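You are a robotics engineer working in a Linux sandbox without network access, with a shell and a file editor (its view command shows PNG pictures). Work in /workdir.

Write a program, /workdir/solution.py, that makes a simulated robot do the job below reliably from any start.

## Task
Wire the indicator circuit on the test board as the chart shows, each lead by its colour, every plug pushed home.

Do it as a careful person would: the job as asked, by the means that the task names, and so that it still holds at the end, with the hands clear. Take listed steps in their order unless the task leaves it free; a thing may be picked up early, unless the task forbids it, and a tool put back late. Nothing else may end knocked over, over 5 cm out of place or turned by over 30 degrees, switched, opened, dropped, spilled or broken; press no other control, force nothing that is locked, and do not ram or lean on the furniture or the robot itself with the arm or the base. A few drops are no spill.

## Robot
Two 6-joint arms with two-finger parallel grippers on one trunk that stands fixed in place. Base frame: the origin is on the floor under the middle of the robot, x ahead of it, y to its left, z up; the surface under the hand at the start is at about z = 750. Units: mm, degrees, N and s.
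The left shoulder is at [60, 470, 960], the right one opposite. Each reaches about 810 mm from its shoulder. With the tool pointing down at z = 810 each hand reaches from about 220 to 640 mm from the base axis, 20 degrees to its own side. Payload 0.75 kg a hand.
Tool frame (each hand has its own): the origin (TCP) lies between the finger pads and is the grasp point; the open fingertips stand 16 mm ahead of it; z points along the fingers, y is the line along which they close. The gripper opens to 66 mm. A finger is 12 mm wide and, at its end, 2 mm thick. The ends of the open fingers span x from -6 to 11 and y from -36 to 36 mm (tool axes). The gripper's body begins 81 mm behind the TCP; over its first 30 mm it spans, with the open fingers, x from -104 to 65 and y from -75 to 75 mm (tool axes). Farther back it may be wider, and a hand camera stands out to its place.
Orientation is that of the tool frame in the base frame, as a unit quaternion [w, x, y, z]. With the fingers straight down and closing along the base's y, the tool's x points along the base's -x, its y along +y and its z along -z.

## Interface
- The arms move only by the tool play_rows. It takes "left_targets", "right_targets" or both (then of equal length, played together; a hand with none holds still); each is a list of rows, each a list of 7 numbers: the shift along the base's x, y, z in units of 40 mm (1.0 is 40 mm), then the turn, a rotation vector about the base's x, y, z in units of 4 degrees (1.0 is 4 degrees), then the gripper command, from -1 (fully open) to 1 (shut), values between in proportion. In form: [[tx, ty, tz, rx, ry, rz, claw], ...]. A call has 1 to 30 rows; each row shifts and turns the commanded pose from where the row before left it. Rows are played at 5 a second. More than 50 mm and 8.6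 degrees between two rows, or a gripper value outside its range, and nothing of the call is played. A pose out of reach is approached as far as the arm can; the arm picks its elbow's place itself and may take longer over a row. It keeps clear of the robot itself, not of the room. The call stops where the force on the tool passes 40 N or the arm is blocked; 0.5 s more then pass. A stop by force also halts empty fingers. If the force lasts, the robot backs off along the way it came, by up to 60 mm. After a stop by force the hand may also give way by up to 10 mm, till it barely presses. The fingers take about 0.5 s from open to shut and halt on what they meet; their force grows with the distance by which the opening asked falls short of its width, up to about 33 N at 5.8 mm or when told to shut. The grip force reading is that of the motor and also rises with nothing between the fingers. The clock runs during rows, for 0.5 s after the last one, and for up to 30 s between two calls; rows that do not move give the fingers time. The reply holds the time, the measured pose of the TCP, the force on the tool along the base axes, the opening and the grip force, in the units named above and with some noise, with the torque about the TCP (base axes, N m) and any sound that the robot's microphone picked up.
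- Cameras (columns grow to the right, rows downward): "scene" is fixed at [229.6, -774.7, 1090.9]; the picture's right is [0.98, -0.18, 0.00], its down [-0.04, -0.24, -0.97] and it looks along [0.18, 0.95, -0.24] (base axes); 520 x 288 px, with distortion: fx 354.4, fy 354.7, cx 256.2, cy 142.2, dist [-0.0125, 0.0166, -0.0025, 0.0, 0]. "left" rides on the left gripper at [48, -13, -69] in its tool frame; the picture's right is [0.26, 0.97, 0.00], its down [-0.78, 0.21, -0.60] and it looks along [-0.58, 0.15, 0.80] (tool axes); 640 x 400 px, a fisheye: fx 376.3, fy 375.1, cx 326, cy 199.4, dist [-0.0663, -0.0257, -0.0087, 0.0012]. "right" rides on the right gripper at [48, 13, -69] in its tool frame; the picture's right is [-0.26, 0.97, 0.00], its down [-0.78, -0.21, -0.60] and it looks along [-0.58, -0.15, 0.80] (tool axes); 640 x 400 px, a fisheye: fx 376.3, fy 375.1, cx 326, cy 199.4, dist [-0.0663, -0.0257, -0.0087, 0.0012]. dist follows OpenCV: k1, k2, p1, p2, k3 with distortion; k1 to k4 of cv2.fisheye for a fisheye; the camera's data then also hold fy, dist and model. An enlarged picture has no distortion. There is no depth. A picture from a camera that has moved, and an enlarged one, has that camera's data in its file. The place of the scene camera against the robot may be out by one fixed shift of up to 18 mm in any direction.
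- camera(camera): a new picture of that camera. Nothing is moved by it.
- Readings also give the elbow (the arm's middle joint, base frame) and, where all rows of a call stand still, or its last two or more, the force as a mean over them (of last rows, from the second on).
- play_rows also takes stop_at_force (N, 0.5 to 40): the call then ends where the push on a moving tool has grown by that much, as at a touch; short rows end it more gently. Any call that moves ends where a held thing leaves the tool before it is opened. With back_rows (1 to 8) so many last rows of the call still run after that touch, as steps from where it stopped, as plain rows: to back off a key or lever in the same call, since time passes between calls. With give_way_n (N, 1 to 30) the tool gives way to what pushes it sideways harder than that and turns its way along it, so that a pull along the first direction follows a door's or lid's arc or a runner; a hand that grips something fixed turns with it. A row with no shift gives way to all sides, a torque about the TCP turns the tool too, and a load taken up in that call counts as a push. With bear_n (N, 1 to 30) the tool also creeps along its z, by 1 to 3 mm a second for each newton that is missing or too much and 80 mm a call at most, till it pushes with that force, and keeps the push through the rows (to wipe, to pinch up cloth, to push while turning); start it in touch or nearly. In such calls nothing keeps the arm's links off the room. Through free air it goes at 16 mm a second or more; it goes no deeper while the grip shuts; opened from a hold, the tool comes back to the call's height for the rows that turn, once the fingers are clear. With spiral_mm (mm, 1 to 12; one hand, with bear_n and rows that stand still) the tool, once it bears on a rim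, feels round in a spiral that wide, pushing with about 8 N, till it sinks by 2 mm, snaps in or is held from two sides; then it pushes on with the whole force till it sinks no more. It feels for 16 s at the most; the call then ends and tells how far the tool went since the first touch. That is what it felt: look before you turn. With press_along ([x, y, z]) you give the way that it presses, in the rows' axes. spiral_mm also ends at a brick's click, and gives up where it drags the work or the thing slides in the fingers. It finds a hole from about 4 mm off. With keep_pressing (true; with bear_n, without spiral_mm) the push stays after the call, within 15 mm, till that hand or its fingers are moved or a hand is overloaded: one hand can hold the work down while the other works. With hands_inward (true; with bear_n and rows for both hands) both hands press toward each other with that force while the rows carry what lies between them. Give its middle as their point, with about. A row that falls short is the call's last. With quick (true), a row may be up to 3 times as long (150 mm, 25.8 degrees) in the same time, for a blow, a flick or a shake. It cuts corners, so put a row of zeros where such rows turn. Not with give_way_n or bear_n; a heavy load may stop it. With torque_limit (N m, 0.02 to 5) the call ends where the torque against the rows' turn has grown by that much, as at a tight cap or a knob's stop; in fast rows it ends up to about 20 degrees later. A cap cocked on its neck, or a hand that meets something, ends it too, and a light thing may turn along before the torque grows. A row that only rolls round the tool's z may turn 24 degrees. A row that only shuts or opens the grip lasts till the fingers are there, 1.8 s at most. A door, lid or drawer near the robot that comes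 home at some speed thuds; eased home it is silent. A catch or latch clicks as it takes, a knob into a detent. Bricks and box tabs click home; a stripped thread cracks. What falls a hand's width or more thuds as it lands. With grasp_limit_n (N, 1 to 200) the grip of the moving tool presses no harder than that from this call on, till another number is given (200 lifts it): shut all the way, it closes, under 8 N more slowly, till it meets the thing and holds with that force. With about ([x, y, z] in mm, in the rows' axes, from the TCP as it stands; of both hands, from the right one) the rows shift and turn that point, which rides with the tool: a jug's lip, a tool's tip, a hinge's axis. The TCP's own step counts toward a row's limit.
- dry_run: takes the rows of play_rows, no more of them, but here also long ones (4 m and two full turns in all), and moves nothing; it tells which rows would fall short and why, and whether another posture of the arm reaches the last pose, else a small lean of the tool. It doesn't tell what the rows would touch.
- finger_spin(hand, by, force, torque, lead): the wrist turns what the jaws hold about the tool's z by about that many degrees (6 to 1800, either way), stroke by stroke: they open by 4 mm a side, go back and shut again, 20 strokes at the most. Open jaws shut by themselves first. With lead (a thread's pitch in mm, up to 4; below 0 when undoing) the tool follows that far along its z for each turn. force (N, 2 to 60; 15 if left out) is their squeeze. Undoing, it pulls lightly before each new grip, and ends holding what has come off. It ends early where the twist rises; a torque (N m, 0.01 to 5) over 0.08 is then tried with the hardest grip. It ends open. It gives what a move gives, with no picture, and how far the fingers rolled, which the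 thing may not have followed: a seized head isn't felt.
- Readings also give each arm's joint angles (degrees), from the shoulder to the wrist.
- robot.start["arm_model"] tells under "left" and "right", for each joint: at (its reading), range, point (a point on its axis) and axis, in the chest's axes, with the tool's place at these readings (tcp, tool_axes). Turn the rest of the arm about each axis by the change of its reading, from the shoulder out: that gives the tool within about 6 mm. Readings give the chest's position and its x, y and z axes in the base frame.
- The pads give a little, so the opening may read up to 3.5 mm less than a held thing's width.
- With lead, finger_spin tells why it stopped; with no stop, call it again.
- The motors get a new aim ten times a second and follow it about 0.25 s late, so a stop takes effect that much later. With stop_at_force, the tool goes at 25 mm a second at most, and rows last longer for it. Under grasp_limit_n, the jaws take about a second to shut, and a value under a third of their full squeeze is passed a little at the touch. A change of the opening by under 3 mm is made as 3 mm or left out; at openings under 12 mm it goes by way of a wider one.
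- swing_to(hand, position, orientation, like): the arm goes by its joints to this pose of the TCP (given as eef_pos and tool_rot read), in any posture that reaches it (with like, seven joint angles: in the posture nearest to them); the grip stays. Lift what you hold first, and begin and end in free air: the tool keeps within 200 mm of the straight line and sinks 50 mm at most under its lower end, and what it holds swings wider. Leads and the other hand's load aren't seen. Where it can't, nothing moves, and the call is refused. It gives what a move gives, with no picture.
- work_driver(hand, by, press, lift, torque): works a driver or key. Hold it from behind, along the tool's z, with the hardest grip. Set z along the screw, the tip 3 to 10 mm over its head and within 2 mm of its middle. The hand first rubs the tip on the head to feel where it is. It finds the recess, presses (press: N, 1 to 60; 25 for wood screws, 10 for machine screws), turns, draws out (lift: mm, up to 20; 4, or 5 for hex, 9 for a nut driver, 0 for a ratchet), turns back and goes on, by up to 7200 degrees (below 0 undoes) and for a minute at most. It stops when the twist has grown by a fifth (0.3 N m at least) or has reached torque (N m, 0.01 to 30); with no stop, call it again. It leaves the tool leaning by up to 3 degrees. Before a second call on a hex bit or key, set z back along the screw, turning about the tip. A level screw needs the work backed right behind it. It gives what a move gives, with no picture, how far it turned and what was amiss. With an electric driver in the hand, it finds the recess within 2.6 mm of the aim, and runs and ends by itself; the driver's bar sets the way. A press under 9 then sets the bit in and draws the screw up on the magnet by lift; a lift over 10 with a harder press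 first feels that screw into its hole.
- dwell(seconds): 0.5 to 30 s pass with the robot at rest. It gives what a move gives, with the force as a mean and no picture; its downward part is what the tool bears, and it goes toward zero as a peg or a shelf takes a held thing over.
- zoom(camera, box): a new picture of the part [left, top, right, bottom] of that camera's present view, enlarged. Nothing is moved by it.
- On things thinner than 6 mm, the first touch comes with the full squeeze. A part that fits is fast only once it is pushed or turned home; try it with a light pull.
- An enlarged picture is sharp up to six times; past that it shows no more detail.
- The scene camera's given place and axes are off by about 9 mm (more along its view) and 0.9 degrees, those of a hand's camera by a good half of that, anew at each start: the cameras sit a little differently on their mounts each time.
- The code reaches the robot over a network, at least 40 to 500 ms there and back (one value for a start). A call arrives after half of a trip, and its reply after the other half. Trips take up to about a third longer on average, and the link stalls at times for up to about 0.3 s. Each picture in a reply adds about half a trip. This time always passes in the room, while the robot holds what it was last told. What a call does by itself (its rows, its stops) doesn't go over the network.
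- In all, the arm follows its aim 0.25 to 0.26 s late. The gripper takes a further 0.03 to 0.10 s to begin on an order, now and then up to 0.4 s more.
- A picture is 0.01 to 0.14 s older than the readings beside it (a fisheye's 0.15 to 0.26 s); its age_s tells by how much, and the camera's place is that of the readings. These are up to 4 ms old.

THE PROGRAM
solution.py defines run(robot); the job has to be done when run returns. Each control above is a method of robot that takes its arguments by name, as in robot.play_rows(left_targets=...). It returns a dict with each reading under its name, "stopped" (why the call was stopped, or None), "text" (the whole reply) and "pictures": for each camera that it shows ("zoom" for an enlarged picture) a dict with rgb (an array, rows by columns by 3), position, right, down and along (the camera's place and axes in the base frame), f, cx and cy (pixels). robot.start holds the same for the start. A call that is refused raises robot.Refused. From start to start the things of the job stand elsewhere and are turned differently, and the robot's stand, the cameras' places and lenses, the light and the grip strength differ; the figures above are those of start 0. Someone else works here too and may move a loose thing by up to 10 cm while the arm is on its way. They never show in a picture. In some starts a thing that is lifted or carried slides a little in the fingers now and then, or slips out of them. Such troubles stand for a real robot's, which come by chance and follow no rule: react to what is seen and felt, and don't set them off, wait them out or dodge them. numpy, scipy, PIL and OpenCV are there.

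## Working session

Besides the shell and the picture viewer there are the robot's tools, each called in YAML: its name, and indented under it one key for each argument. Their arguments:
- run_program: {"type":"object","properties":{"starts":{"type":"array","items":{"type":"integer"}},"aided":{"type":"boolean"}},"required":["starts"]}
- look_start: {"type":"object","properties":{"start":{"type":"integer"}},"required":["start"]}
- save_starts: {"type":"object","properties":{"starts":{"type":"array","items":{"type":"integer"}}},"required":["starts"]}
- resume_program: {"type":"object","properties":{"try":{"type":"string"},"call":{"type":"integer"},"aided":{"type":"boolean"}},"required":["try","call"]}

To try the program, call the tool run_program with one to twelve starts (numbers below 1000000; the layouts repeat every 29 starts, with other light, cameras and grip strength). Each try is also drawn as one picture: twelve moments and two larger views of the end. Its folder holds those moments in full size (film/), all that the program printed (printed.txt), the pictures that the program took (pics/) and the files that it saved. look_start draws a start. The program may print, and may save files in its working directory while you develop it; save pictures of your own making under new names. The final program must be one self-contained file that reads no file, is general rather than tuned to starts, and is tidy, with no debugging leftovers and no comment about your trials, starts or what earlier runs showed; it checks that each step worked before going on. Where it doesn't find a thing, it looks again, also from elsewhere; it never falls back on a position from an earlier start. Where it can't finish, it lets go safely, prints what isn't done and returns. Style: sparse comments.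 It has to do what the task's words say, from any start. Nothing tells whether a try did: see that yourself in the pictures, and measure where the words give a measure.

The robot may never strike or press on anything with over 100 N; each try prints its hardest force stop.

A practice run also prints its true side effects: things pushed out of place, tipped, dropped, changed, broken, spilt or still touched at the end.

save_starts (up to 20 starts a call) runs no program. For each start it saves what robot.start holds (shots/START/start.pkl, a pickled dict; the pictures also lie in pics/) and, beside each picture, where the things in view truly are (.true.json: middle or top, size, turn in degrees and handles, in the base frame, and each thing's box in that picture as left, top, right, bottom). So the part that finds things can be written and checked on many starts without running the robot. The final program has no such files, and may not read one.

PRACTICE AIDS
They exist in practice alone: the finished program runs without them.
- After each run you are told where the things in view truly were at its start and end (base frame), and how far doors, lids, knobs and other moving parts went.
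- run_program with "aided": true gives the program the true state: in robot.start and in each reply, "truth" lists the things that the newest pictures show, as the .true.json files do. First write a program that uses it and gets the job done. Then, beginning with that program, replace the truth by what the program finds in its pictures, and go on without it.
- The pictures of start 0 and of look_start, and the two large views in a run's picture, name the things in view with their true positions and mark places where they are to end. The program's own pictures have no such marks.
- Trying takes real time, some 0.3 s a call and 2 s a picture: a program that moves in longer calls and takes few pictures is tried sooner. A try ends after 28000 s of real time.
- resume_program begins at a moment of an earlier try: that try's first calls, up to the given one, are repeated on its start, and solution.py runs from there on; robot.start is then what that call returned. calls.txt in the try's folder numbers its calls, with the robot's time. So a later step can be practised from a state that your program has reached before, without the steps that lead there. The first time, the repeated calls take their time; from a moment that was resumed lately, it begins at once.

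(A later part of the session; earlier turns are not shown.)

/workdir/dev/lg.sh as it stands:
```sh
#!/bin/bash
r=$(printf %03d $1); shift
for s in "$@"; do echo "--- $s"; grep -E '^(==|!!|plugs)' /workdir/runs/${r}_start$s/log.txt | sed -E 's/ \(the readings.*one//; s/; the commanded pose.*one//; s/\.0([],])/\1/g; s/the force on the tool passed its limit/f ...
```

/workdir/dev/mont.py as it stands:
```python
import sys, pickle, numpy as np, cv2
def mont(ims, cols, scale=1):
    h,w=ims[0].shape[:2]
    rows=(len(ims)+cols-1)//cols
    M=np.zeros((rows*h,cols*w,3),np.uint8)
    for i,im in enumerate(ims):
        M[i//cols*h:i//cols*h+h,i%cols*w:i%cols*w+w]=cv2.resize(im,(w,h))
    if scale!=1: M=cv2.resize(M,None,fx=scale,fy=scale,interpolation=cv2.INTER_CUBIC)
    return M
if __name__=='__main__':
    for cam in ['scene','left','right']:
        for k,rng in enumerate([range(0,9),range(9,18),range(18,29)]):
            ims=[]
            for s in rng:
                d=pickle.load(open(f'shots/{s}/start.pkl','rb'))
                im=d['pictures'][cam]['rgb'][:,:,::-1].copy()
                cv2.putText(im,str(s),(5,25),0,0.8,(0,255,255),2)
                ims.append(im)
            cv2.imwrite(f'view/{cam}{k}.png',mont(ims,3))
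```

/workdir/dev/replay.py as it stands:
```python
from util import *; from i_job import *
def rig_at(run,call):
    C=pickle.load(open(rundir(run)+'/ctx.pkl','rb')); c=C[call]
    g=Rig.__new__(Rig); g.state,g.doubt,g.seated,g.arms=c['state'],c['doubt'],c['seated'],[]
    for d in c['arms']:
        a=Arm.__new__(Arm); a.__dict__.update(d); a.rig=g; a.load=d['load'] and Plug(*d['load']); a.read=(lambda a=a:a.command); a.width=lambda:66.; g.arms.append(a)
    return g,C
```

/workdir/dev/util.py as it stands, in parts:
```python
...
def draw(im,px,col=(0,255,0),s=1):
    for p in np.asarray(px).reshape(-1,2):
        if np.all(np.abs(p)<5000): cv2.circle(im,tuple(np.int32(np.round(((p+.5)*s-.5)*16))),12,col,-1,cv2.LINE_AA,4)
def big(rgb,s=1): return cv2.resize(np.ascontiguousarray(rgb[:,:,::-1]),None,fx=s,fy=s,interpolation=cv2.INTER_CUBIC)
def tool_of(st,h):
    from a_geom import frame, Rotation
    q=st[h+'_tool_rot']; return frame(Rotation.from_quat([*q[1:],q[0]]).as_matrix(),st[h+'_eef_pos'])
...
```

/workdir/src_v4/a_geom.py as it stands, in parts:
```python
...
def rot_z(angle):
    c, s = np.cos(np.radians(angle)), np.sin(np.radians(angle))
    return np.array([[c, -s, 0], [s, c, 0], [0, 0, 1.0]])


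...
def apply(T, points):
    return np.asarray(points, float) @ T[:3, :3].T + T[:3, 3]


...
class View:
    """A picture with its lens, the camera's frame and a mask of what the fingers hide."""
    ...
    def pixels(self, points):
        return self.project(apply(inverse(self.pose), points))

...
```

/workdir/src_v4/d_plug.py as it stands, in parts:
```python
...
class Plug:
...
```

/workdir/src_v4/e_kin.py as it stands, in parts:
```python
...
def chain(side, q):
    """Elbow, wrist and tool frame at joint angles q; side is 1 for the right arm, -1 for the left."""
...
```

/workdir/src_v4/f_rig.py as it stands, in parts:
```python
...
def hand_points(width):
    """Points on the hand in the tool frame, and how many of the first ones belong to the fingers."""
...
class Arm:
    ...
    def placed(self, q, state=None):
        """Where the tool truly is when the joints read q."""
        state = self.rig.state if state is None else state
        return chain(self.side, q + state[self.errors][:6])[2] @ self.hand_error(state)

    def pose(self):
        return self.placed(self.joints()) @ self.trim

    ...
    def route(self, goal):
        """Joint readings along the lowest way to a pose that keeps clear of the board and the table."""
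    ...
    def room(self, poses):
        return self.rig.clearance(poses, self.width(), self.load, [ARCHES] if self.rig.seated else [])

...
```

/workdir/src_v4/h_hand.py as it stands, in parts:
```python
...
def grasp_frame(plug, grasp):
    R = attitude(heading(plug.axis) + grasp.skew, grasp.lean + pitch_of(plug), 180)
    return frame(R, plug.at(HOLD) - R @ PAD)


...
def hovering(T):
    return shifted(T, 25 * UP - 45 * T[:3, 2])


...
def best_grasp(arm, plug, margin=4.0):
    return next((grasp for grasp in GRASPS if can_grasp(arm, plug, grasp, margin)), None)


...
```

```bash
cd /workdir && dev/lg.sh 36 17 19 3 26; ls runs/036_start17 | head -20; cat dev/util.py dev/sub.py dev/ctx.py
```

```text
--- 17
== yellow [270. 133. 754.] 88 5 right 0.3 32
== regrip yellow [304. 119. 756.] 88 52
plugs yellow [([276, -241, 756], -174, 0.88)] ['b<r', 'g<r', 'r<g']
== yellow [ 276. -241.  756.] -174 6 right 0.2 92
== rake [ 473. -221.  753.] right 138
plugs green [([430, 134, 753], 98, 1.0), ([454, -217, 752], -92, 1.0)] ['b<r', 'g<r', 'r<g']
== green [ 454. -217.  752.] -92 3 right 0.2 155
== lift out green right [ 347. -180.  756.] [345. 170. 756.] 2.3 174
plugs green [([326, -107, 752], -105, 1.0), ([356, 172, 754], 115, 0.94)] ['b<r', 'r<g']
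== green [ 326. -107.  752.] -105 3 left 0.3 199
plugs green [([390, 153, 758], 177, 0.97)] ['b<r', 'r<g']
== green [390. 153. 758.] 177 1 left 3.1 249
== regrip green [326.  79. 756.] 177 273
plugs red [([389, -120, 749], -91, 1.0), ([392, 226, 750], 91, 1.0)] ['b<r', 'r<g']
== red [392. 226. 750.] 91 0 left 3.3 325
!! red stopped in row 20 (left hand): force at 47 N 326
plugs red [([389, -120, 750], -91, 1.0), ([392, 227, 752], 91, 1.0)] ['b<r', 'r<g']
== red [ 389. -120.  750.] -91 0 left 4.0 334
plugs red [([413, 244, 751], 128, 1.0)] ['b<r', 'r<g']
== red [413. 244. 751.] 128 4 left 4.9 382
!! red stopped in row 19 (left hand): force at 58 N 383
plugs red [([413, 244, 752], 128, 1.0)] ['b<r', 'r<g']
== red [413. 244. 752.] 128 4 left 9.9 388
!! red stopped in row 21 (left hand): force at 50 N 389
plugs red [([412, 244, 752], 129, 0.96)] ['b<r', 'r<g']
== red [412. 244. 752.] 129 4 left 14.9 394
!! red stopped in row 21 (left hand): force at 48 N 395
plugs blue [([395, -233, 753], -87, 1.0), ([381, 121, 757], 92, 1.0)] ['b<r', 'r<g']
== blue [ 395. -233.  753.] -87 2 right 0.2 403
== lift out blue right [ 388. -241.  756.] [387. 109. 756.] 0.1 424
plugs blue [([364, -158, 754], -157, 1.0), ([384, 113, 757], 79, 1.0)] ['r<g']
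== blue [384. 113. 757.] 79 2 left 1.9 449
!! lost command [  0.2  -9.3  17.3   0.2 -10.8   0.5] [  62.   62.   12.   -8.   92. -143.] 449
!! again 512
!! blue a blue plug sits awkwardly in the fingers 520
== put down blue left [427. 179. 756.] 79 2.6 523
plugs blue [([391, -157, 751], -95, 1.0), ([430, 165, 763], 155, 1.0)] ['r<b', 'r<g']
== blue [430. 165. 763.] 155 2 left 4.5 555
== regrip blue [347. 139. 756.] 155 577
!! blue a blue plug is not properly in the fingers 599
plugs blue [([390, -172, 752], -65, 1.0), ([344, 136, 757], 172, 1.0)] ['r<b', 'r<g']
== blue [ 390. -172.  752.] -65 7 right 1.9 619
!! lost command [-1.4  1.6  1.4 -9.8  3.9 10.1] [  33.   15.  136. -128.   30.  156.] 644
plugs blue [([399, -68, 756], -168, 0.96)] ['r<b', 'r<g']
== blue [399. -68. 756.] -168 2 right 3.7 670
== regrip blue [ 348. -141.  756.] -153 690
!! blue stopped in row 5 (right hand): force at 40 N 705
plugs blue [([351, -140, 755], -131, 1.0)] ['r<b', 'r<g']
== blue [ 351. -140.  755.] -131 2 right 1.2 715
plugs red [([412, 242, 756], 132, 1.0)] ['r<b', 'r<g']
== unplug red 768
== lift out red left [387. 199. 756.] [ 388. -151.  756.] 2.4 795
!! lost command [-0.7  0.1  0.5  9.2 -0.6 -9.3] [ 55.  62.  48.  24.  35. 134.] 803
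plugs red [([409, 155, 749], 93, 1.0), ([390, -155, 757], -70, 1.0)] []
== red [409. 155. 749.] 93 0 left 2.0 819
!! lost command [-0.5  0.   2.2 -9.8  0.8 10.2] [ 54.  26. 113. -86.  29. 117.] 846
plugs red [([390, -124, 752], -55, 1.0)] []
== red [ 390. -124.  752.] -55 4 right 0.2 868
--- 19
== blue [466. 266. 758.] 86 2 left 7.5 34
!! blue stopped in row 21 (left hand): force at 50 N 35
plugs blue [([466, 266, 759], 85, 1.0), ([439, -86, 757], -95, 1.0)] ['g<b', 'r<y', 'y<r']
== blue [466. 266. 759.] 85 2 left 12.4 43
!! lost command [ -3.4  -7.5  14.2  14.2 -10.1   0.8] [ 55.  61.  12.   3.  91. 140.] 94
plugs blue [([433, -126, 760], -48, 0.98)] ['g<b', 'r<y', 'y<r']
== blue [ 433. -126.  760.] -48 7 right 0.1 102
== green [461.  89. 757.] 74 3 right 2.8 154
!! green a green plug has turned out of reach 158
plugs green [([374, -251, 752], -106, 1.0), ([464, 88, 755], 74, 1.0)] ['g<b', 'r<y', 'y<r']
== rake [464.  88. 755.] left 181
plugs green [([448, 91, 755], 81, 1.0), ([374, -251, 756], -107, 0.98)] ['g<b', 'r<y', 'y<r']
== green [448.  91. 755.] 81 3 right 7.7 201
plugs green [([374, -239, 754], -125, 1.0)] ['g<b', 'r<y', 'y<r']
== green [ 374. -239.  754.] -125 1 right 2.6 253
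== red [ 350. -164.  748.] -93 4 right 0.2 297
== lift out red right [ 341. -189.  756.] [341. 161. 756.] 1.4 317
plugs red [([334, 167, 757], 65, 0.98), ([313, -107, 749], -116, 0.98)] ['g<b', 'y<r']
== red [ 313. -107.  749.] -116 4 left 0.4 343
!! lost command [ 0.8  5.7 -9.5  1.5  3.3 -3.1] [ 63.  71.  32. -65.  60.  92.] 415
!! lost command [  1.5   7.3 -10.   -1.    2.8   0.3] [ 64.  71.  35. -71.  60.  99.] 422
!! lost command [  1.3   9.3 -12.4   0.4   3.5  -1.2] [ 65.  71.  35. -73.  63. 103.] 429
!! again 433
!! red a red plug has slid in the fingers 444
== put down red left [ 381. -170.  756.] -82 3.2 447
plugs red [([374, -170, 745], -92, 0.99), ([395, 82, 749], -34, 0.98)] ['g<b', 'y<r']
== red [ 374. -170.  745.] -92 4 right 1.1 486
plugs red [([396, 93, 749], 28, 0.97)] ['g<b', 'y<r']
== red [396.  93. 749.] 28 0 left 0.2 547
!! lost command [ 0.7  5.6  0.  -9.7  3.9 11.9] [  50.   23.  121. -109.   29.  139.] 574
plugs yellow [([404, 177, 745], 85, 1.0), ([270, -139, 746], -125, 0.96)] ['g<b', 'y<r']
== yellow [404. 177. 745.] 85 5 left 2.3 604
!! again 691
!! yellow a yellow plug is not properly in the fingers 700
== put down yellow left [421. 130. 756.] 61 4.0 703
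plugs yellow [([417, 117, 747], 65, 0.99), ([241, -163, 747], -95, 0.99)] ['g<b', 'y<r']
== yellow [417. 117. 747.] 65 5 right 0.3 746
plugs yellow [([214, -169, 750], -171, 0.77)] ['g<b', 'y<r']
== yellow [ 214. -169.  750.] -171 6 right 0.2 834
--- 3
== yellow [291. 293. 750.] 91 5 left 1.3 28
plugs yellow [([321, -102, 749], 171, 0.99)] ['b<g', 'b<r', 'g<r', 'r<b']
== yellow [ 321. -102.  749.] 171 6 right 0.1 81
== regrip yellow [319. -83. 756.] 171 104
== regrip yellow [ 338. -123.  756.] 156 121
!! yellow stopped in row 1 (right hand): force at 40 N 140
plugs yellow [([335, -121, 748], 162, 1.0)] ['b<g', 'b<r', 'g<r', 'g<y', 'r<b']
== yellow [ 335. -121.  748.] 162 6 right 0.1 148
== regrip yellow [ 378. -144.  756.] 132 166
== regrip yellow [338. -23. 756.] 147 190
== regrip yellow [ 417. -164.  756.] 132 209
== blue [ 429. -108.  756.] -81 2 left 0.2 250
== lift out blue left [421. 337. 756.] [420. -13. 756.] 4.2 271
plugs blue [([409, 352, 758], 71, 1.0), ([417, -13, 757], -82, 1.0)] ['g<b', 'g<r', 'g<y', 'r<b', 'r<g']
== blue [409. 352. 758.] 71 2 left 6.7 293
plugs blue [([413, -53, 756], -102, 1.0)] ['g<b', 'g<r', 'g<y', 'r<b', 'r<g']
== blue [413. -53. 756.] -102 7 right 3.6 346
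== regrip blue [420. -23. 756.] -27 372
== regrip blue [380.  -3. 756.] -27 399
== regrip blue [421.  17. 756.] -12 421
!! blue a blue plug is not properly in the fingers 447
plugs blue [([451, -1, 758], -55, 0.64)] ['g<b', 'g<r', 'g<y', 'r<b', 'r<g']
== blue [451.  -1. 758.] -55 7 right 7.5 470
== regrip blue [360.  37. 756.] -10 507
== regrip blue [420.  57. 756.] 5 530
== regrip blue [420.  97. 756.] 20 553
!! blue a blue plug is no longer where it was 574
plugs blue [([444, 111, 755], -61, 0.66)] ['g<b', 'g<r', 'g<y', 'r<b', 'r<g']
== blue [444. 111. 755.] -61 7 left 9.0 597
!! blue a blue plug is no longer where it was 599
!! lost command [-0.4 -0.3 -0.   9.5  0.  -9.8] [ 35.  22. 114.  50.  18. 110.] 601
plugs blue [([444, 111, 755], -61, 0.83)] ['g<b', 'g<r', 'g<y', 'r<b', 'r<g']
== blue [444. 111. 755.] -61 7 left 14.0 605
!! blue a blue plug is no longer where it was 607
plugs red [([410, 274, 749], 106, 1.0), ([412, -64, 749], -110, 0.99)] ['g<b', 'g<r', 'g<y', 'r<b', 'r<g']
== red [410. 274. 749.] 106 0 left 0.2 615
== lift out red left [401. 277. 756.] [400. -73. 756.] 2.0 635
plugs red [([405, -77, 749], -91, 1.0), ([434, 198, 752], 102, 0.88)] ['b<r', 'g<b', 'g<r', 'g<y', 'r<b']
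== red [405. -77. 749.] -91 0 left 0.2 656
== lift out red left [401. 277. 756.] [400. -73. 756.] 2.0 678
plugs red [([413, 250, 747], 101, 1.0), ([404, -71, 749], -97, 1.0)] ['b<r', 'g<b', 'g<r', 'g<y']
== red [404. -71. 749.] -97 4 left 0.9 699
!! lost command [ 0.9 -1.   3.  -8.1  0.   9.4] [ 62.  44.  77. -65.  42.  96.] 723
plugs red [([440, 203, 748], 127, 1.0)] ['b<r', 'g<b', 'g<r', 'g<y']
== red [440. 203. 748.] 127 0 left 4.2 751
== regrip red [401. 177. 756.] 112 775
plugs green [([371, -200, 753], -103, 1.0), ([389, 135, 756], 109, 1.0)] ['b<r', 'g<b', 'g<r', 'g<y']
== green [ 371. -200.  753.] -103 3 right 0.1 838
== lift out green right [ 359. -203.  756.] [361. 147. 756.] 1.9 862
plugs green [([330, -122, 752], -114, 1.0), ([351, 151, 760], 58, 1.0)] ['b<r']
== green [ 330. -122.  752.] -114 3 right 0.8 886
!! green stopped in row 30 (right hand): force at 40 N 888
plugs green [([351, 151, 760], 59, 1.0), ([331, -123, 755], -114, 1.0)] ['b<r']
== green [351. 151. 760.] 59 1 left 0.9 896
!! lost command [ -0.6  -7.1  16.4   3.1 -10.9  -5.1] [ 59.  57.  19.  11.  85. 150.] 896
!! green a green plug is no longer where it was 910
plugs green [([322, -122, 756], -108, 1.0), ([356, 168, 756], -9, 0.98)] ['b<r']
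== green [ 322. -122.  756.] -108 3 right 5.6 920
plugs green [([347, 196, 756], 95, 1.0)] ['b<r']
== green [347. 196. 756.] 95 1 left 0.2 972
== regrip green [361. 197. 756.] 95 991
plugs blue [([410, 112, 754], -107, 1.0)] ['b<g', 'b<r']
== blue [410. 112. 754.] -107 7 left 9.0 1039
== put down blue left [300. -43. 756.] -148 4.0 1061
!! blue stopped in row 6 (left hand): the arm was blocked 1063
== put down blue left [300. -43. 756.] -148 2.7 1064
!! in recovery stopped in row 5 (left hand): the arm was blocked
plugs blue [([388, -5, 759], -103, 1.0)] ['b<g', 'b<r']
== blue [388.  -5. 759.] -103 7 right 4.1 1079
!! cap
--- 26
== blue [408.  66. 753.] 85 2 right 0.7 32
!! blue stopped in row 1 (right hand): force at 40 N 54
plugs blue [([372, -287, 753], -97, 1.0), ([406, 66, 756], 84, 1.0)] ['g<b', 'r<b', 'r<g']
== blue [ 372. -287.  753.] -97 7 right 1.6 63
plugs blue [([423, 10, 756], 105, 0.89)] ['g<b', 'r<b', 'r<g']
== blue [423.  10. 756.] 105 2 right 0.2 110
== regrip blue [427.   3. 756.] 105 134
== rake [ 469. -266.  756.] right 186
plugs green [([444, -266, 756], -79, 1.0), ([347, 68, 754], 110, 1.0)] ['g<b', 'r<b', 'r<g']
== green [ 444. -266.  756.] -79 3 right 0.8 204
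plugs green [([342, 85, 758], 165, 1.0)] ['g<b', 'r<b', 'r<g']
== green [342.  85. 758.] 165 1 left 0.7 250
!! green stopped in row 1 (left hand): force at 40 N 270
plugs green [([342, 82, 757], 168, 1.0)] ['g<b', 'r<b', 'r<g']
== green [342.  82. 757.] 168 1 left 5.7 277
!! green a green plug is not properly in the fingers 298
plugs green [([342, 82, 756], 169, 1.0)] ['g<b', 'r<b', 'r<g']
== green [342.  82. 756.] 169 1 left 10.7 305
!! green a green plug is not properly in the fingers 326
plugs green [([342, 82, 758], 169, 1.0)] ['g<b', 'r<b', 'r<g']
== unplug green 333
!! lost command [-0.2  1.5  1.1 -8.6 -0.   9.7] [ 58.  35.  97. -75.  34. 108.] 340
== lift out green right [ 408. -277.  756.] [407.  73. 756.] 1.5 362
plugs yellow [([294, -206, 746], -86, 1.0), ([271, 148, 747], 94, 1.0)] ['r<b', 'r<g']
== yellow [271. 148. 747.] 94 5 right 0.4 382
plugs yellow [([333, -231, 757], -179, 1.0)] ['g<y', 'r<b', 'r<g']
== yellow [ 333. -231.  757.] -179 6 right 0.2 457
!! yellow a yellow plug is not properly in the fingers 478
plugs yellow [([330, -232, 756], 179, 1.0)] ['g<y', 'r<b', 'r<g']
== yellow [ 330. -232.  756.] 179 6 right 5.2 484
== regrip yellow [ 328. -177.  756.] 179 504
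== regrip yellow [ 328. -257.  756.] 179 527
plugs red [([382, -216, 749], -89, 1.0), ([365, 136, 752], 98, 1.0)] ['g<y', 'r<b', 'r<g']
== red [365. 136. 752.] 98 0 left 0.1 581
== lift out red left [366. 203. 756.] [ 368. -147.  756.] 2.3 601
plugs red [([326, 119, 747], 103, 0.98), ([463, -104, 753], 51, 0.96)] ['g<y']
== red [ 463. -104.  753.] 51 4 right 2.0 636
!! lost command [ -0.7   0.1   1.7  10.7  -0.9 -11.7] [ 35.  26. 111.  54.  18. 109.] 639
== regrip red [427. -96. 756.] 66 655
plugs red [([352, 16, 753], 134, 0.86)] ['g<y']
== red [352.  16. 753.] 134 0 right 3.0 715
!! again 800
!! red a red plug is not properly in the fingers 808
== put down red right [306.  43. 756.] 146 3.4 811
plugs red [([335, 26, 759], -173, 0.94)] ['g<y']
== red [335.  26. 759.] -173 0 left 0.7 836
plugs green [([479, -272, 753], -94, 1.0), ([412, 71, 758], 63, 1.0)] ['g<y']
== rake [ 479. -272.  753.] right 892
plugs green [([469, -269, 756], -100, 1.0), ([410, 70, 755], 51, 1.0)] ['g<y']
== green [410.  70. 755.] 51 1 left 5.1 909
== lift out green left [387. 222. 756.] [ 388. -128.  756.] 2.1 935
plugs green [([377, 151, 755], 139, 1.0), ([396, -131, 757], -106, 0.98)] []
== green [ 396. -131.  757.] -106 3 right 3.5 960
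== regrip green [ 368. -118.  756.] -91 986
== regrip green [ 408. -137.  756.] -76 1003
!! again 1078
!! cap
cal.pkl
calls.txt
ctx.pkl
film
film.png
log.txt
pics
printed.txt
solution.py
v001.pkl
v002.pkl
v003.pkl
v004.pkl
v005.pkl
v006.pkl
v007.pkl
v008.pkl
v009.pkl
v010.pkl
v011.pkl
import sys, json, glob, pickle, os
sys.path.insert(0,'/workdir/src'); sys.path.insert(0,'/workdir/dev')
import numpy as np, cv2
np.set_printoptions(precision=2, suppress=True, linewidth=170)
from mont import mont
def loadpic(path):
    if path.endswith('.pkl'):
        d=pickle.load(open(path,'rb'))
        if d['rgb'].ndim<3: d['rgb']=cv2.imdecode(d['rgb'],1)
        return d
    d=json.load(open(path[:-4]+'.json')); d['rgb']=cv2.imread(path)[:,:,::-1].copy(); return d
def draw(im,px,col=(0,255,0),s=1):
    for p in np.asarray(px).reshape(-1,2):
        if np.all(np.abs(p)<5000): cv2.circle(im,tuple(np.int32(np.round(((p+.5)*s-.5)*16))),12,col,-1,cv2.LINE_AA,4)
def big(rgb,s=1): return cv2.resize(np.ascontiguousarray(rgb[:,:,::-1]),None,fx=s,fy=s,interpolation=cv2.INTER_CUBIC)
def tool_of(st,h):
    from a_geom import frame, Rotation
    q=st[h+'_tool_rot']; return frame(Rotation.from_quat([*q[1:],q[0]]).as_matrix(),st[h+'_eef_pos'])
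def true_plugs(things):
    if isinstance(things,dict): things=things['things']
    return [(t['name'].split()[0],np.array(t['centre'],float),t['tilt']) for t in things if 'plug' in t['name']]
def saved(run,n):
    from c_board import View, finger_mask
    d=loadpic(rundir(run)+f'/v{n:03d}.pkl'); v=View(d); v.pose=d['pose']@d['mount']; v.hidden=finger_mask(v,d['mount'],d['width']); v.d=d
    from a_geom import frame, rot_z
    v.board=frame(rot_z(d['state'][3]),d['state'][:3]); return v

def rundir(run):
    if '/' in run: a,b=run.split('/'); return f'/workdir/runs/{int(a):03d}_start{b}'
    return sorted(glob.glob(f'/workdir/runs/{int(run):03d}*'))[0]
def sub(f,a,b):
    t=open('/workdir/src/'+f).read(); assert t.count(a)==1,(f,a,t.count(a)); open('/workdir/src/'+f,'w').write(t.replace(a,b))
def between(f,a,b,new):
    t=open('/workdir/src/'+f).read(); assert t.count(a)==1,(f,a,t.count(a)); i=t.index(a); j=t.index(b,i+1) if b else len(t); open('/workdir/src/'+f,'w').write(t[:i]+new+t[j:])
# ctx.py RUN CALL -> dev/ctx_.py
from util import *
import base64
run=rundir(sys.argv[1]); n=int(sys.argv[2]); C=pickle.load(open(run+'/ctx.pkl','rb'))
assert n in C,[k for k in C if abs(k-n)<8]
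open('/workdir/dev/ctx_.py','w').write('CTX=%r\n'%base64.b64encode(pickle.dumps((n,C[n]))))
```

```bash
cd /workdir && sed -n 320,328p runs/036_start17/calls.txt | cut -c1-400; ls runs/036_start17/film runs/036_start17/pics | head -30; cat runs/036_start17/printed.txt | tail -5; cat shots/17/*.true.json 2>/dev/null | head -c 2500; ls shots/17
```

```text
320 591.1 s play_rows
321 591.4 s camera
322 598.1 s play_rows
323 599.6 s play_rows
324 604.9 s play_rows
325 605.0 s camera
326 610.4 s play_rows
327 611.9 s play_rows
328 615.5 s play_rows
runs/036_start17/film:
00_0s.png
01_51s.png
02_108s.png
03_170s.png
04_275s.png
05_437s.png
06_605s.png
07_795s.png
08_986s.png
09_1221s.png
10_1505s.png
11_1788s.png

runs/036_start17/pics:
000_left.json
000_left.png
000_right.json
000_right.png
000_scene.json
000_scene.png
004_right.json
004_right.png
007_right.json
007_right.png
010_left.json
010_left.png
013_left.json
013_left.png
018_right.json
seated 8 troubles 12 relays 1 lifts 3 rakes 1 regrips 4 calls 948
pics
start.pkl
```

View /workdir/runs/036_start17/film.png

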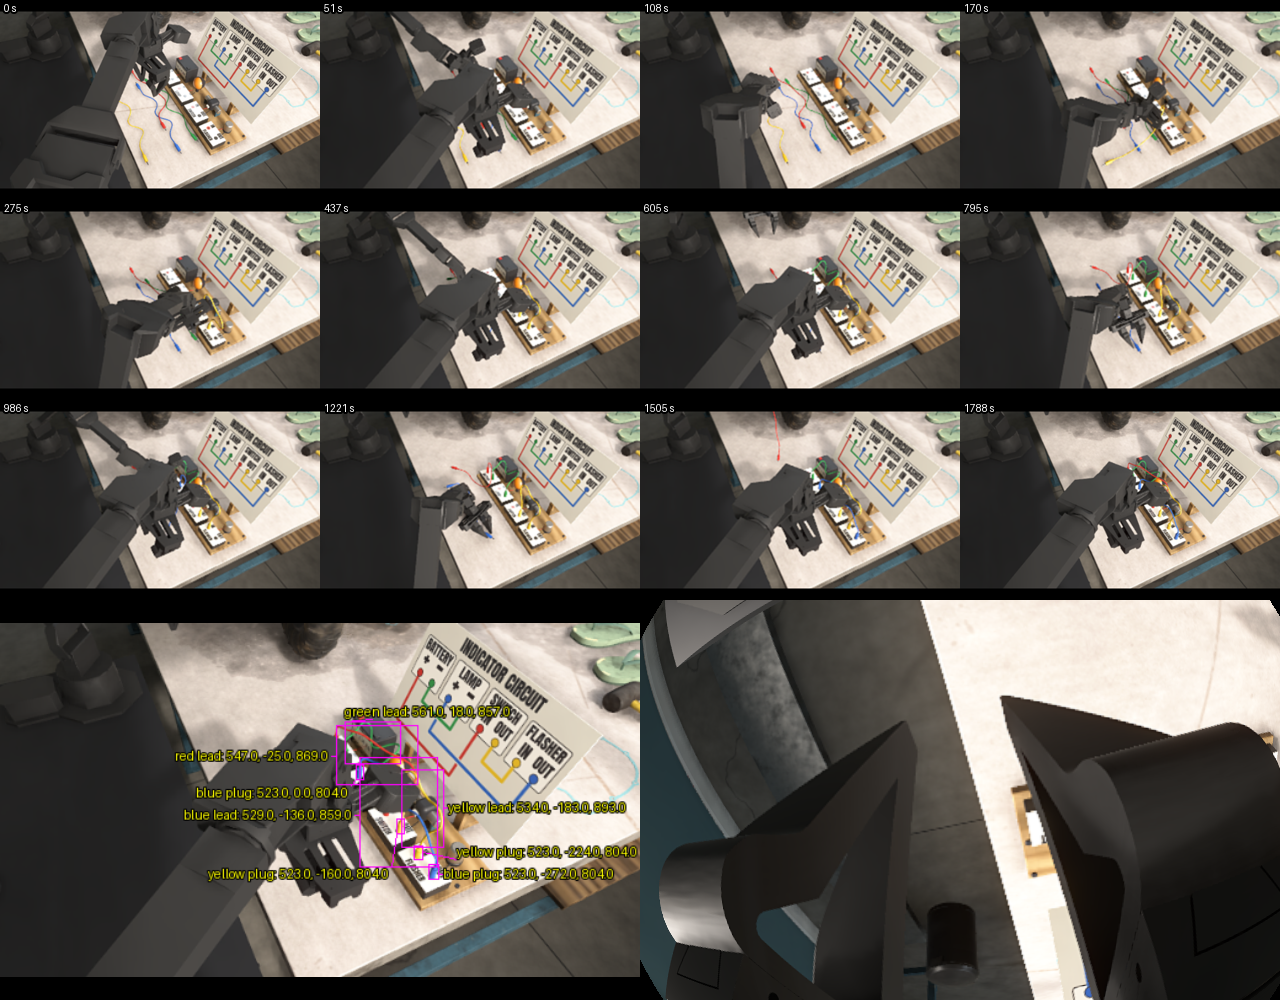

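```bash
cd /workdir/dev && sed -i 's/g.state,g.doubt,g.seated,g.arms=c/g.crossings=set(); g.state,g.doubt,g.seated,g.arms=c/' replay.py && cat > t3.py <<'E'
from replay import *
g,C=rig_at('36/17',324)
arm=g.arms[1]
plug=Plug([392,226,750.],rot_z(91)[:,0])
gr=best_grasp(arm,plug); print(gr, g.state[:4])
goal=hovering(grasp_frame(plug,gr)); print(arm.pose()[:3,3], goal[:3,3])
path=arm.route(goal)
for i,q in enumerate(path):
    T=arm.placed(q); e,w,_=chain(arm.side,q)
    print(i,q.round(), 'tcp',T[:3,3].round(),'w',w.round(),'e',e.round(),'room',round(arm.room([T])), 'br', apply(T,[-104,0,-110]).round(), 'cam',apply(T,[66,0,-90]).round())
E
python3 t3.py; python3 - <<'E'
import json,glob
for f in sorted(glob.glob('/workdir/shots/17/pics/*.true.json')):
    d=json.load(open(f)); print(f)
    for t in d['things'] if isinstance(d,dict) else d:
        if 'plug' not in t['name'] and 'lead' not in t['name']: print('  ',{k:v for k,v in t.items() if k!='box'})
E
```

```text
Grasp(cost=0.0, lean=38, skew=0) [527.59 -80.   792.96   0.2 ]
[398.78 271.85 939.32] [392.67 187.78 817.63]
0 [ 21.   7. 108.  22.  62.  99.] tcp [399. 271. 941.] w [ 403.  339. 1126.] e [ 148.  437. 1251.] room 70 br [ 404.  407. 1007.] cam [ 399.  240. 1048.]
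1 [ 21.   7. 107.  21.  63.  97.] tcp [398. 269. 943.] w [ 404.  336. 1129.] e [ 149.  435. 1251.] room 68 br [ 409.  404. 1011.] cam [ 397.  238. 1050.]
2 [ 22.   7. 106.  20.  64.  95.] tcp [398. 268. 945.] w [ 406.  332. 1131.] e [ 150.  434. 1250.] room 66 br [ 415.  401. 1014.] cam [ 394.  235. 1051.]
3 [ 22.   8. 105.  19.  66.  93.] tcp [398. 266. 947.] w [ 408.  328. 1134.] e [ 152.  433. 1249.] room 65 br [ 422.  398. 1018.] cam [ 391.  233. 1053.]
4 [ 23.   8. 104.  19.  67.  91.] tcp [398. 265. 949.] w [ 410.  323. 1138.] e [ 153.  431. 1249.] room 63 br [ 429.  393. 1022.] cam [ 388.  230. 1055.]
5 [ 23.   9. 102.  18.  68.  89.] tcp [398. 263. 951.] w [ 412.  318. 1141.] e [ 155.  429. 1248.] room 62 br [ 436.  389. 1027.] cam [ 385.  228. 1057.]
6 [ 24.   9. 101.  17.  70.  86.] tcp [397. 261. 954.] w [ 414.  312. 1144.] e [ 157.  427. 1247.] room 61 br [ 444.  383. 1031.] cam [ 382.  226. 1059.]
7 [ 25.  10. 100.  16.  72.  84.] tcp [397. 259. 957.] w [ 416.  306. 1148.] e [ 159.  425. 1246.] room 60 br [ 451.  376. 1036.] cam [ 378.  223. 1061.]
8 [25. 10. 98. 14. 74. 81.] tcp [397. 257. 960.] w [ 418.  300. 1152.] e [ 161.  422. 1245.] room 58 br [ 459.  369. 1041.] cam [ 375.  222. 1063.]
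9 [26. 11. 96. 13. 75. 78.] tcp [397. 255. 963.] w [ 420.  294. 1155.] e [ 163.  420. 1244.] room 51 br [ 467.  360. 1046.] cam [ 371.  220. 1066.]
10 [27. 11. 95. 12. 77. 74.] tcp [397. 253. 966.] w [ 422.  287. 1159.] e [ 165.  417. 1242.] room 45 br [ 475.  351. 1051.] cam [ 368.  219. 1068.]
11 [28. 12. 93. 11. 79. 71.] tcp [396. 251. 969.] w [ 424.  279. 1163.] e [ 167.  414. 1241.] room 39 br [ 482.  341. 1056.] cam [ 364.  218. 1071.]
12 [28. 13. 91. 10. 82. 67.] tcp [396. 249. 973.] w [ 426.  272. 1167.] e [ 170.  411. 1239.] room 33 br [ 489.  329. 1061.] cam [ 361.  217. 1074.]
13 [29. 14. 89.  9. 84. 63.] tcp [396. 247. 976.] w [ 427.  264. 1171.] e [ 172.  407. 1237.] room 29 br [ 496.  317. 1066.] cam [ 358.  217. 1077.]
14 [30. 15. 88.  7. 85. 59.] tcp [396. 244. 975.] w [ 429.  256. 1169.] e [ 176.  403. 1235.] room 25 br [ 502.  304. 1065.] cam [ 355.  217. 1075.]
15 [31. 16. 87.  6. 86. 55.] tcp [396. 242. 971.] w [ 430.  248. 1166.] e [ 179.  398. 1232.] room 22 br [ 507.  290. 1062.] cam [ 353.  217. 1071.]
16 [32. 17. 86.  5. 87. 51.] tcp [396. 240. 967.] w [ 431.  239. 1162.] e [ 183.  394. 1229.] room 20 br [ 511.  276. 1058.] cam [ 351.  217. 1067.]
17 [33. 18. 85.  4. 88. 47.] tcp [396. 238. 963.] w [ 432.  230. 1157.] e [ 186.  389. 1226.] room 20 br [ 515.  261. 1054.] cam [ 349.  218. 1063.]
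18 [34. 19. 84.  2. 89. 42.] tcp [395. 235. 959.] w [ 432.  222. 1153.] e [ 190.  384. 1223.] room 21 br [ 517.  246. 1049.] cam [ 348.  219. 1059.]
19 [35. 21. 83.  1. 89. 38.] tcp [395. 233. 955.] w [ 433.  213. 1149.] e [ 193.  378. 1220.] room 23 br [ 518.  230. 1044.] cam [ 348.  220. 1055.]
20 [36. 22. 82. -0. 90. 33.] tcp [395. 231. 951.] w [ 433.  204. 1144.] e [ 196.  373. 1216.] room 22 br [ 518.  215. 1039.] cam [ 347.  220. 1052.]
21 [36. 23. 81. -2. 91. 29.] tcp [395. 229. 948.] w [ 432.  195. 1139.] e [ 198.  368. 1213.] room 21 br [ 517.  199. 1033.] cam [ 348.  221. 1048.]
22 [37. 24. 80. -3. 92. 25.] tcp [395. 226. 944.] w [ 432.  186. 1134.] e [ 201.  362. 1209.] room 21 br [ 515.  184. 1027.] cam [ 349.  222. 1045.]
23 [38. 25. 79. -5. 93. 20.] tcp [395. 224. 940.] w [ 431.  177. 1129.] e [ 203.  357. 1206.] room 31 br [ 512.  169. 1020.] cam [ 350.  222. 1042.]
24 [39. 27. 78. -6. 94. 16.] tcp [395. 222. 937.] w [ 430.  169. 1124.] e [ 205.  352. 1202.] room 41 br [ 507.  155. 1014.] cam [ 352.  222. 1039.]
25 [40. 28. 78. -7. 95. 12.] tcp [395. 219. 933.] w [ 429.  160. 1119.] e [ 207.  346. 1198.] room 53 br [ 502.  142. 1007.] cam [ 354.  222. 1037.]
26 [41. 29. 77. -9. 95.  8.] tcp [395. 217. 930.] w [ 427.  152. 1114.] e [ 209.  341. 1194.] room 67 br [ 497.  129. 1000.] cam [ 357.  221. 1034.]
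27 [ 42.  30.  76. -10.  96.   4.] tcp [395. 215. 924.] w [ 425.  143. 1107.] e [ 210.  336. 1190.] room 67 br [490. 117. 991.] cam [ 359.  220. 1030.]
28 [ 43.  32.  76. -11.  95.  -0.] tcp [395. 212. 914.] w [ 423.  135. 1094.] e [ 213.  329. 1184.] room 59 br [483. 106. 977.] cam [ 362.  219. 1020.]
29 [ 43.  33.  76. -12.  95.  -4.] tcp [395. 210. 904.] w [ 421.  128. 1082.] e [ 215.  323. 1179.] room 47 br [476.  96. 963.] cam [ 365.  217. 1011.]
30 [ 44.  35.  75. -14.  95.  -7.] tcp [395. 208. 894.] w [ 419.  120. 1071.] e [ 217.  317. 1173.] room 36 br [468.  87. 949.] cam [ 368.  215. 1002.]
31 [ 45.  36.  75. -15.  94. -10.] tcp [395. 206. 885.] w [ 417.  113. 1059.] e [ 219.  311. 1168.] room 25 br [461.  79. 936.] cam [371. 213. 994.]
32 [ 46.  37.  75. -16.  94. -13.] tcp [395. 203. 876.] w [ 414.  107. 1048.] e [ 220.  306. 1162.] room 21 br [453.  72. 923.] cam [374. 210. 985.]
33 [ 46.  39.  74. -17.  94. -16.] tcp [395. 201. 868.] w [ 412.  100. 1038.] e [ 222.  300. 1156.] room 26 br [445.  66. 911.] cam [377. 208. 977.]
34 [ 47.  40.  74. -18.  94. -19.] tcp [394. 199. 860.] w [ 409.   95. 1027.] e [ 223.  295. 1150.] room 32 br [438.  60. 900.] cam [379. 205. 970.]
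35 [ 48.  42.  73. -19.  94. -22.] tcp [394. 197. 852.] w [ 407.   89. 1018.] e [ 224.  290. 1145.] room 26 br [431.  55. 889.] cam [382. 202. 963.]
36 [ 48.  43.  73. -20.  94. -24.] tcp [394. 195. 845.] w [ 405.   84. 1009.] e [ 225.  285. 1140.] room 21 br [424.  51. 879.] cam [384. 199. 956.]
37 [ 49.  44.  73. -21.  94. -26.] tcp [394. 194. 839.] w [ 402.   79. 1000.] e [ 225.  281. 1134.] room 21 br [417.  47. 870.] cam [386. 196. 950.]
38 [ 49.  45.  72. -21.  94. -28.] tcp [393. 192. 833.] w [400.  75. 993.] e [ 226.  277. 1129.] room 22 br [411.  44. 861.] cam [388. 193. 944.]
39 [ 50.  46.  72. -22.  94. -30.] tcp [393. 190. 827.] w [398.  71. 985.] e [ 226.  273. 1125.] room 24 br [405.  42. 854.] cam [390. 190. 939.]
40 [ 50.  47.  71. -23.  94. -32.] tcp [393. 189. 822.] w [396.  67. 979.] e [ 227.  270. 1121.] room 26 br [400.  40. 847.] cam [391. 187. 934.]
41 [ 51.  48.  71. -23.  94. -33.] tcp [393. 188. 818.] w [394.  64. 973.] e [ 227.  267. 1117.] room 28 br [395.  38. 840.] cam [393. 184. 929.]
/workdir/shots/17/pics/000_left.true.json
/workdir/shots/17/pics/000_right.true.json
/workdir/shots/17/pics/000_scene.true.json
```

```bash
cd /workdir && python3 dev/m.py a 2 shots/17/pics/000_scene.png shots/19/pics/000_scene.png shots/17/pics/000_left.png shots/19/pics/000_left.png; cat dev/m.py
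```

```text
import sys, numpy as np, cv2
out=sys.argv[1]; cols=int(sys.argv[2]); fs=sys.argv[3:]
ims=[cv2.imread(f) for f in fs]
h=max(i.shape[0] for i in ims); w=max(i.shape[1] for i in ims)
rows=(len(ims)+cols-1)//cols
M=np.zeros((rows*h,cols*w,3),np.uint8)
for k,im in enumerate(ims):
    im=im.copy(); cv2.putText(im,fs[k].split('/')[-1][:-4],(4,16),0,0.55,(0,255,255),1)
    M[k//cols*h:k//cols*h+im.shape[0],k%cols*w:k%cols*w+im.shape[1]]=im
if M.shape[1]>2000: M=cv2.resize(M,None,fx=2000/M.shape[1],fy=2000/M.shape[1],interpolation=cv2.INTER_AREA)
cv2.imwrite('/workdir/view/'+out+'.png',M)
```

View /workdir/view/a.png

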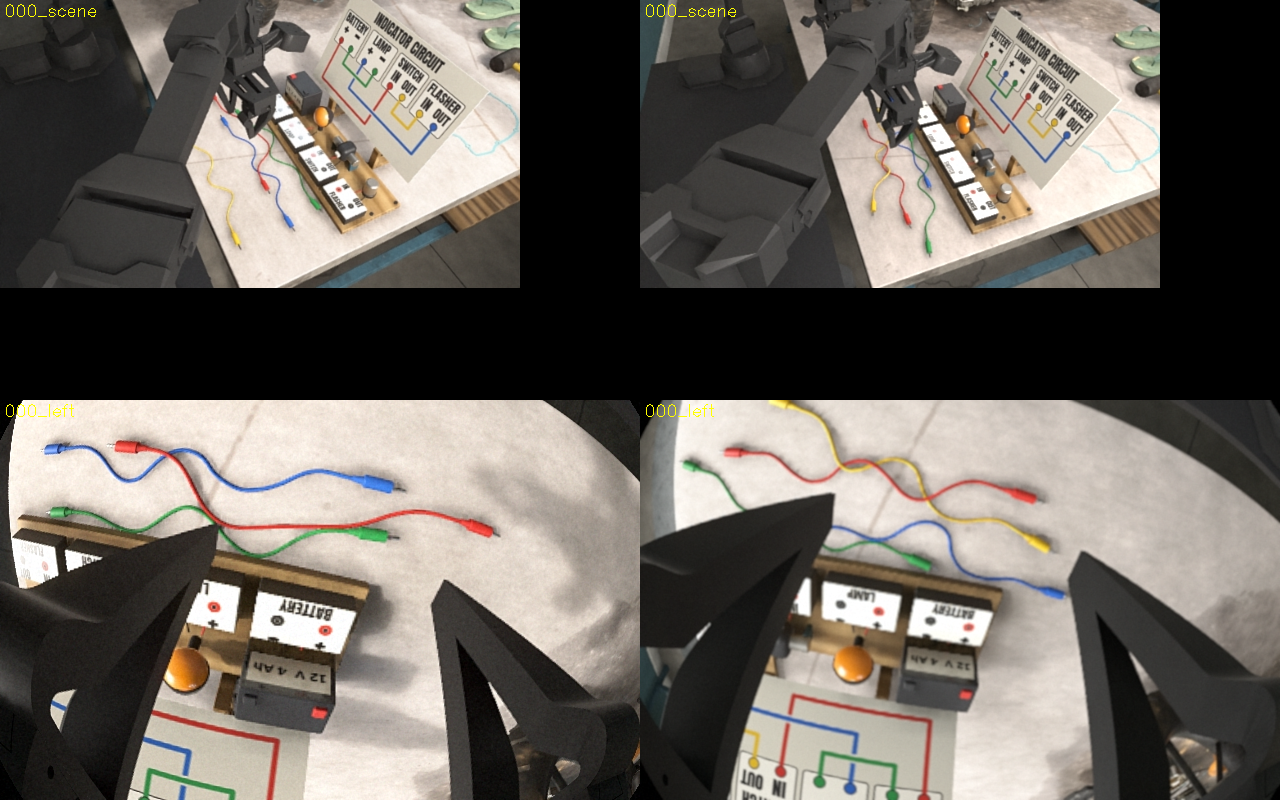

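```bash
cd /workdir/dev && cat > t3.py <<'E'
from replay import *
ims=[]
for s in (17,19,3,8):
    st=pickle.load(open(f'/workdir/shots/{s}/start.pkl','rb'))
    v=View(st['pictures']['scene']); im=big(np.uint8((v.rgb/255.)**.6*255),3)
    for h in ('right','left'):
        T=tool_of(st,h); P,_=hand_points(66); draw(im,v.pixels(apply(T,P)),(0,255,0) if h=='right' else (0,0,255),3)
    ims.append(im[:520,200:1100])
cv2.imwrite('/workdir/view/a.png',mont(ims,2))
E
python3 t3.py
```

```text
(no output)
```

View /workdir/view/a.png

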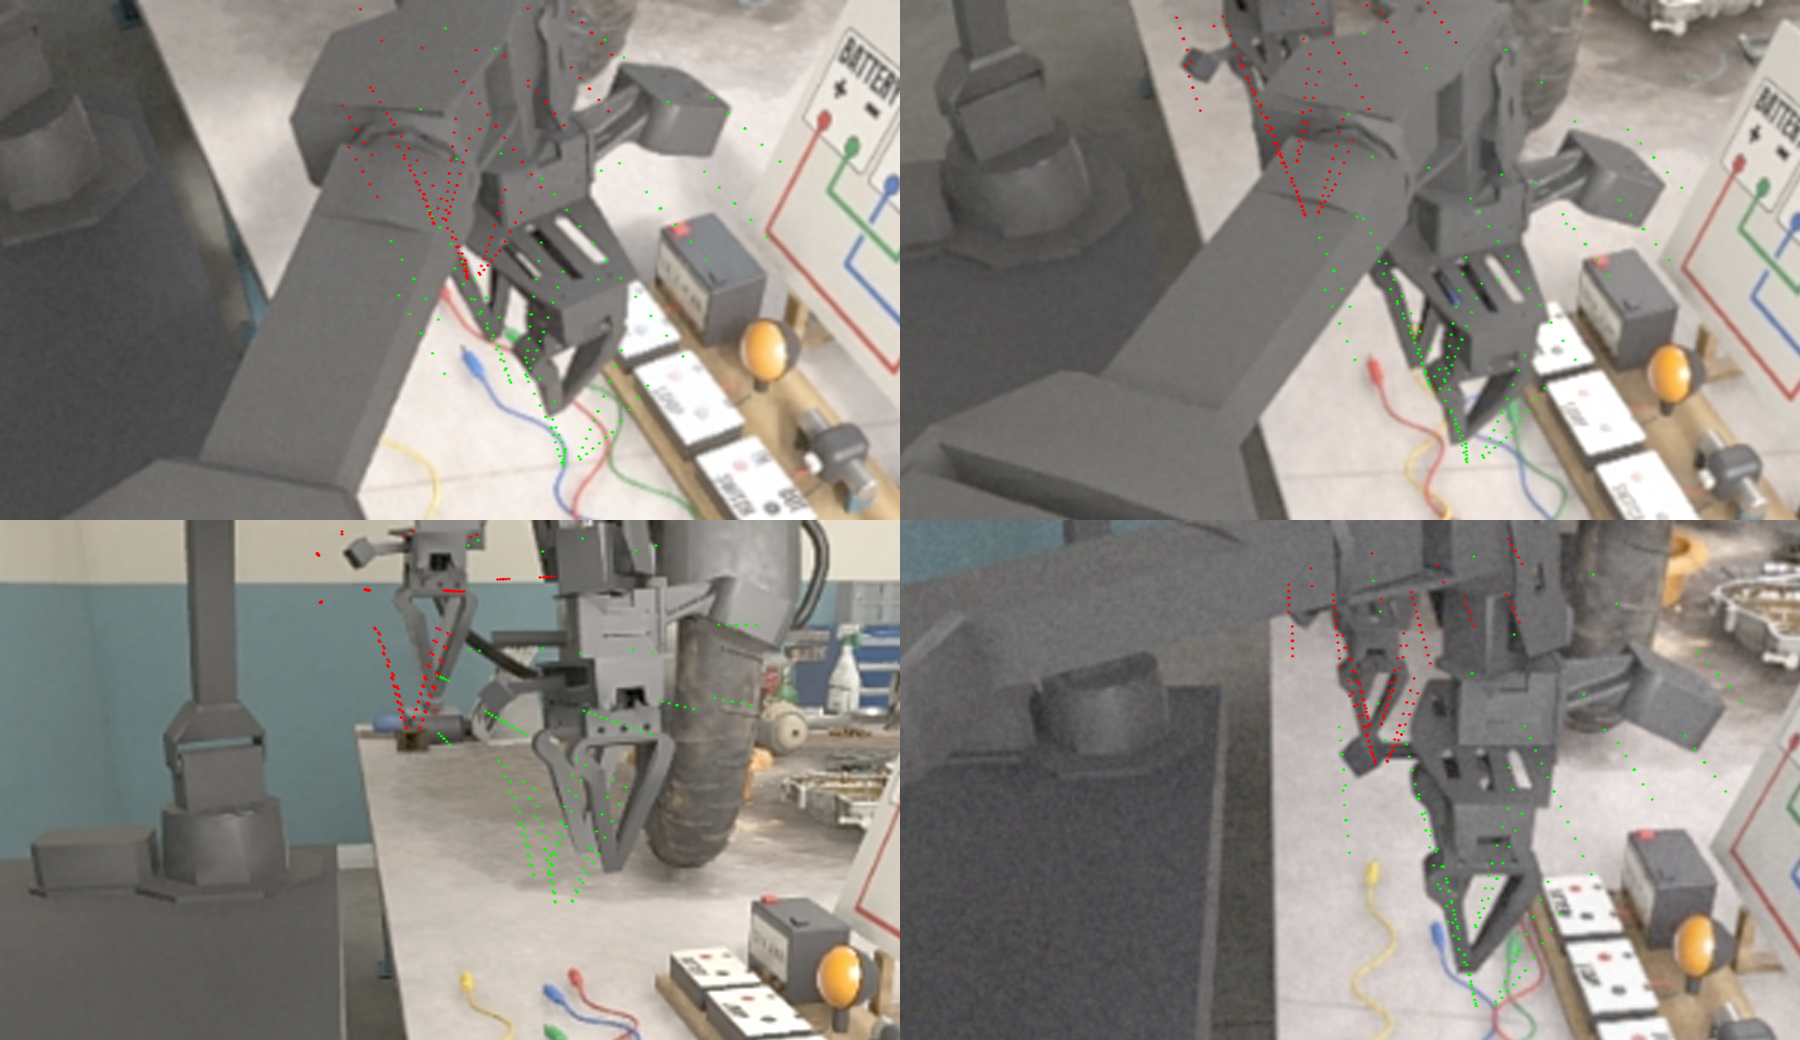

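```bash
cd /workdir && ls runs/036_start3/film; python3 dev/m.py a 3 runs/036_start3/film/{01,02,03,04,05,06,07,08,09}*.png
```

```text
00_0s.png
01_55s.png
02_115s.png
03_196s.png
04_312s.png
05_486s.png
06_677s.png
07_889s.png
08_1099s.png
09_1359s.png
10_1676s.png
11_2042s.png
```

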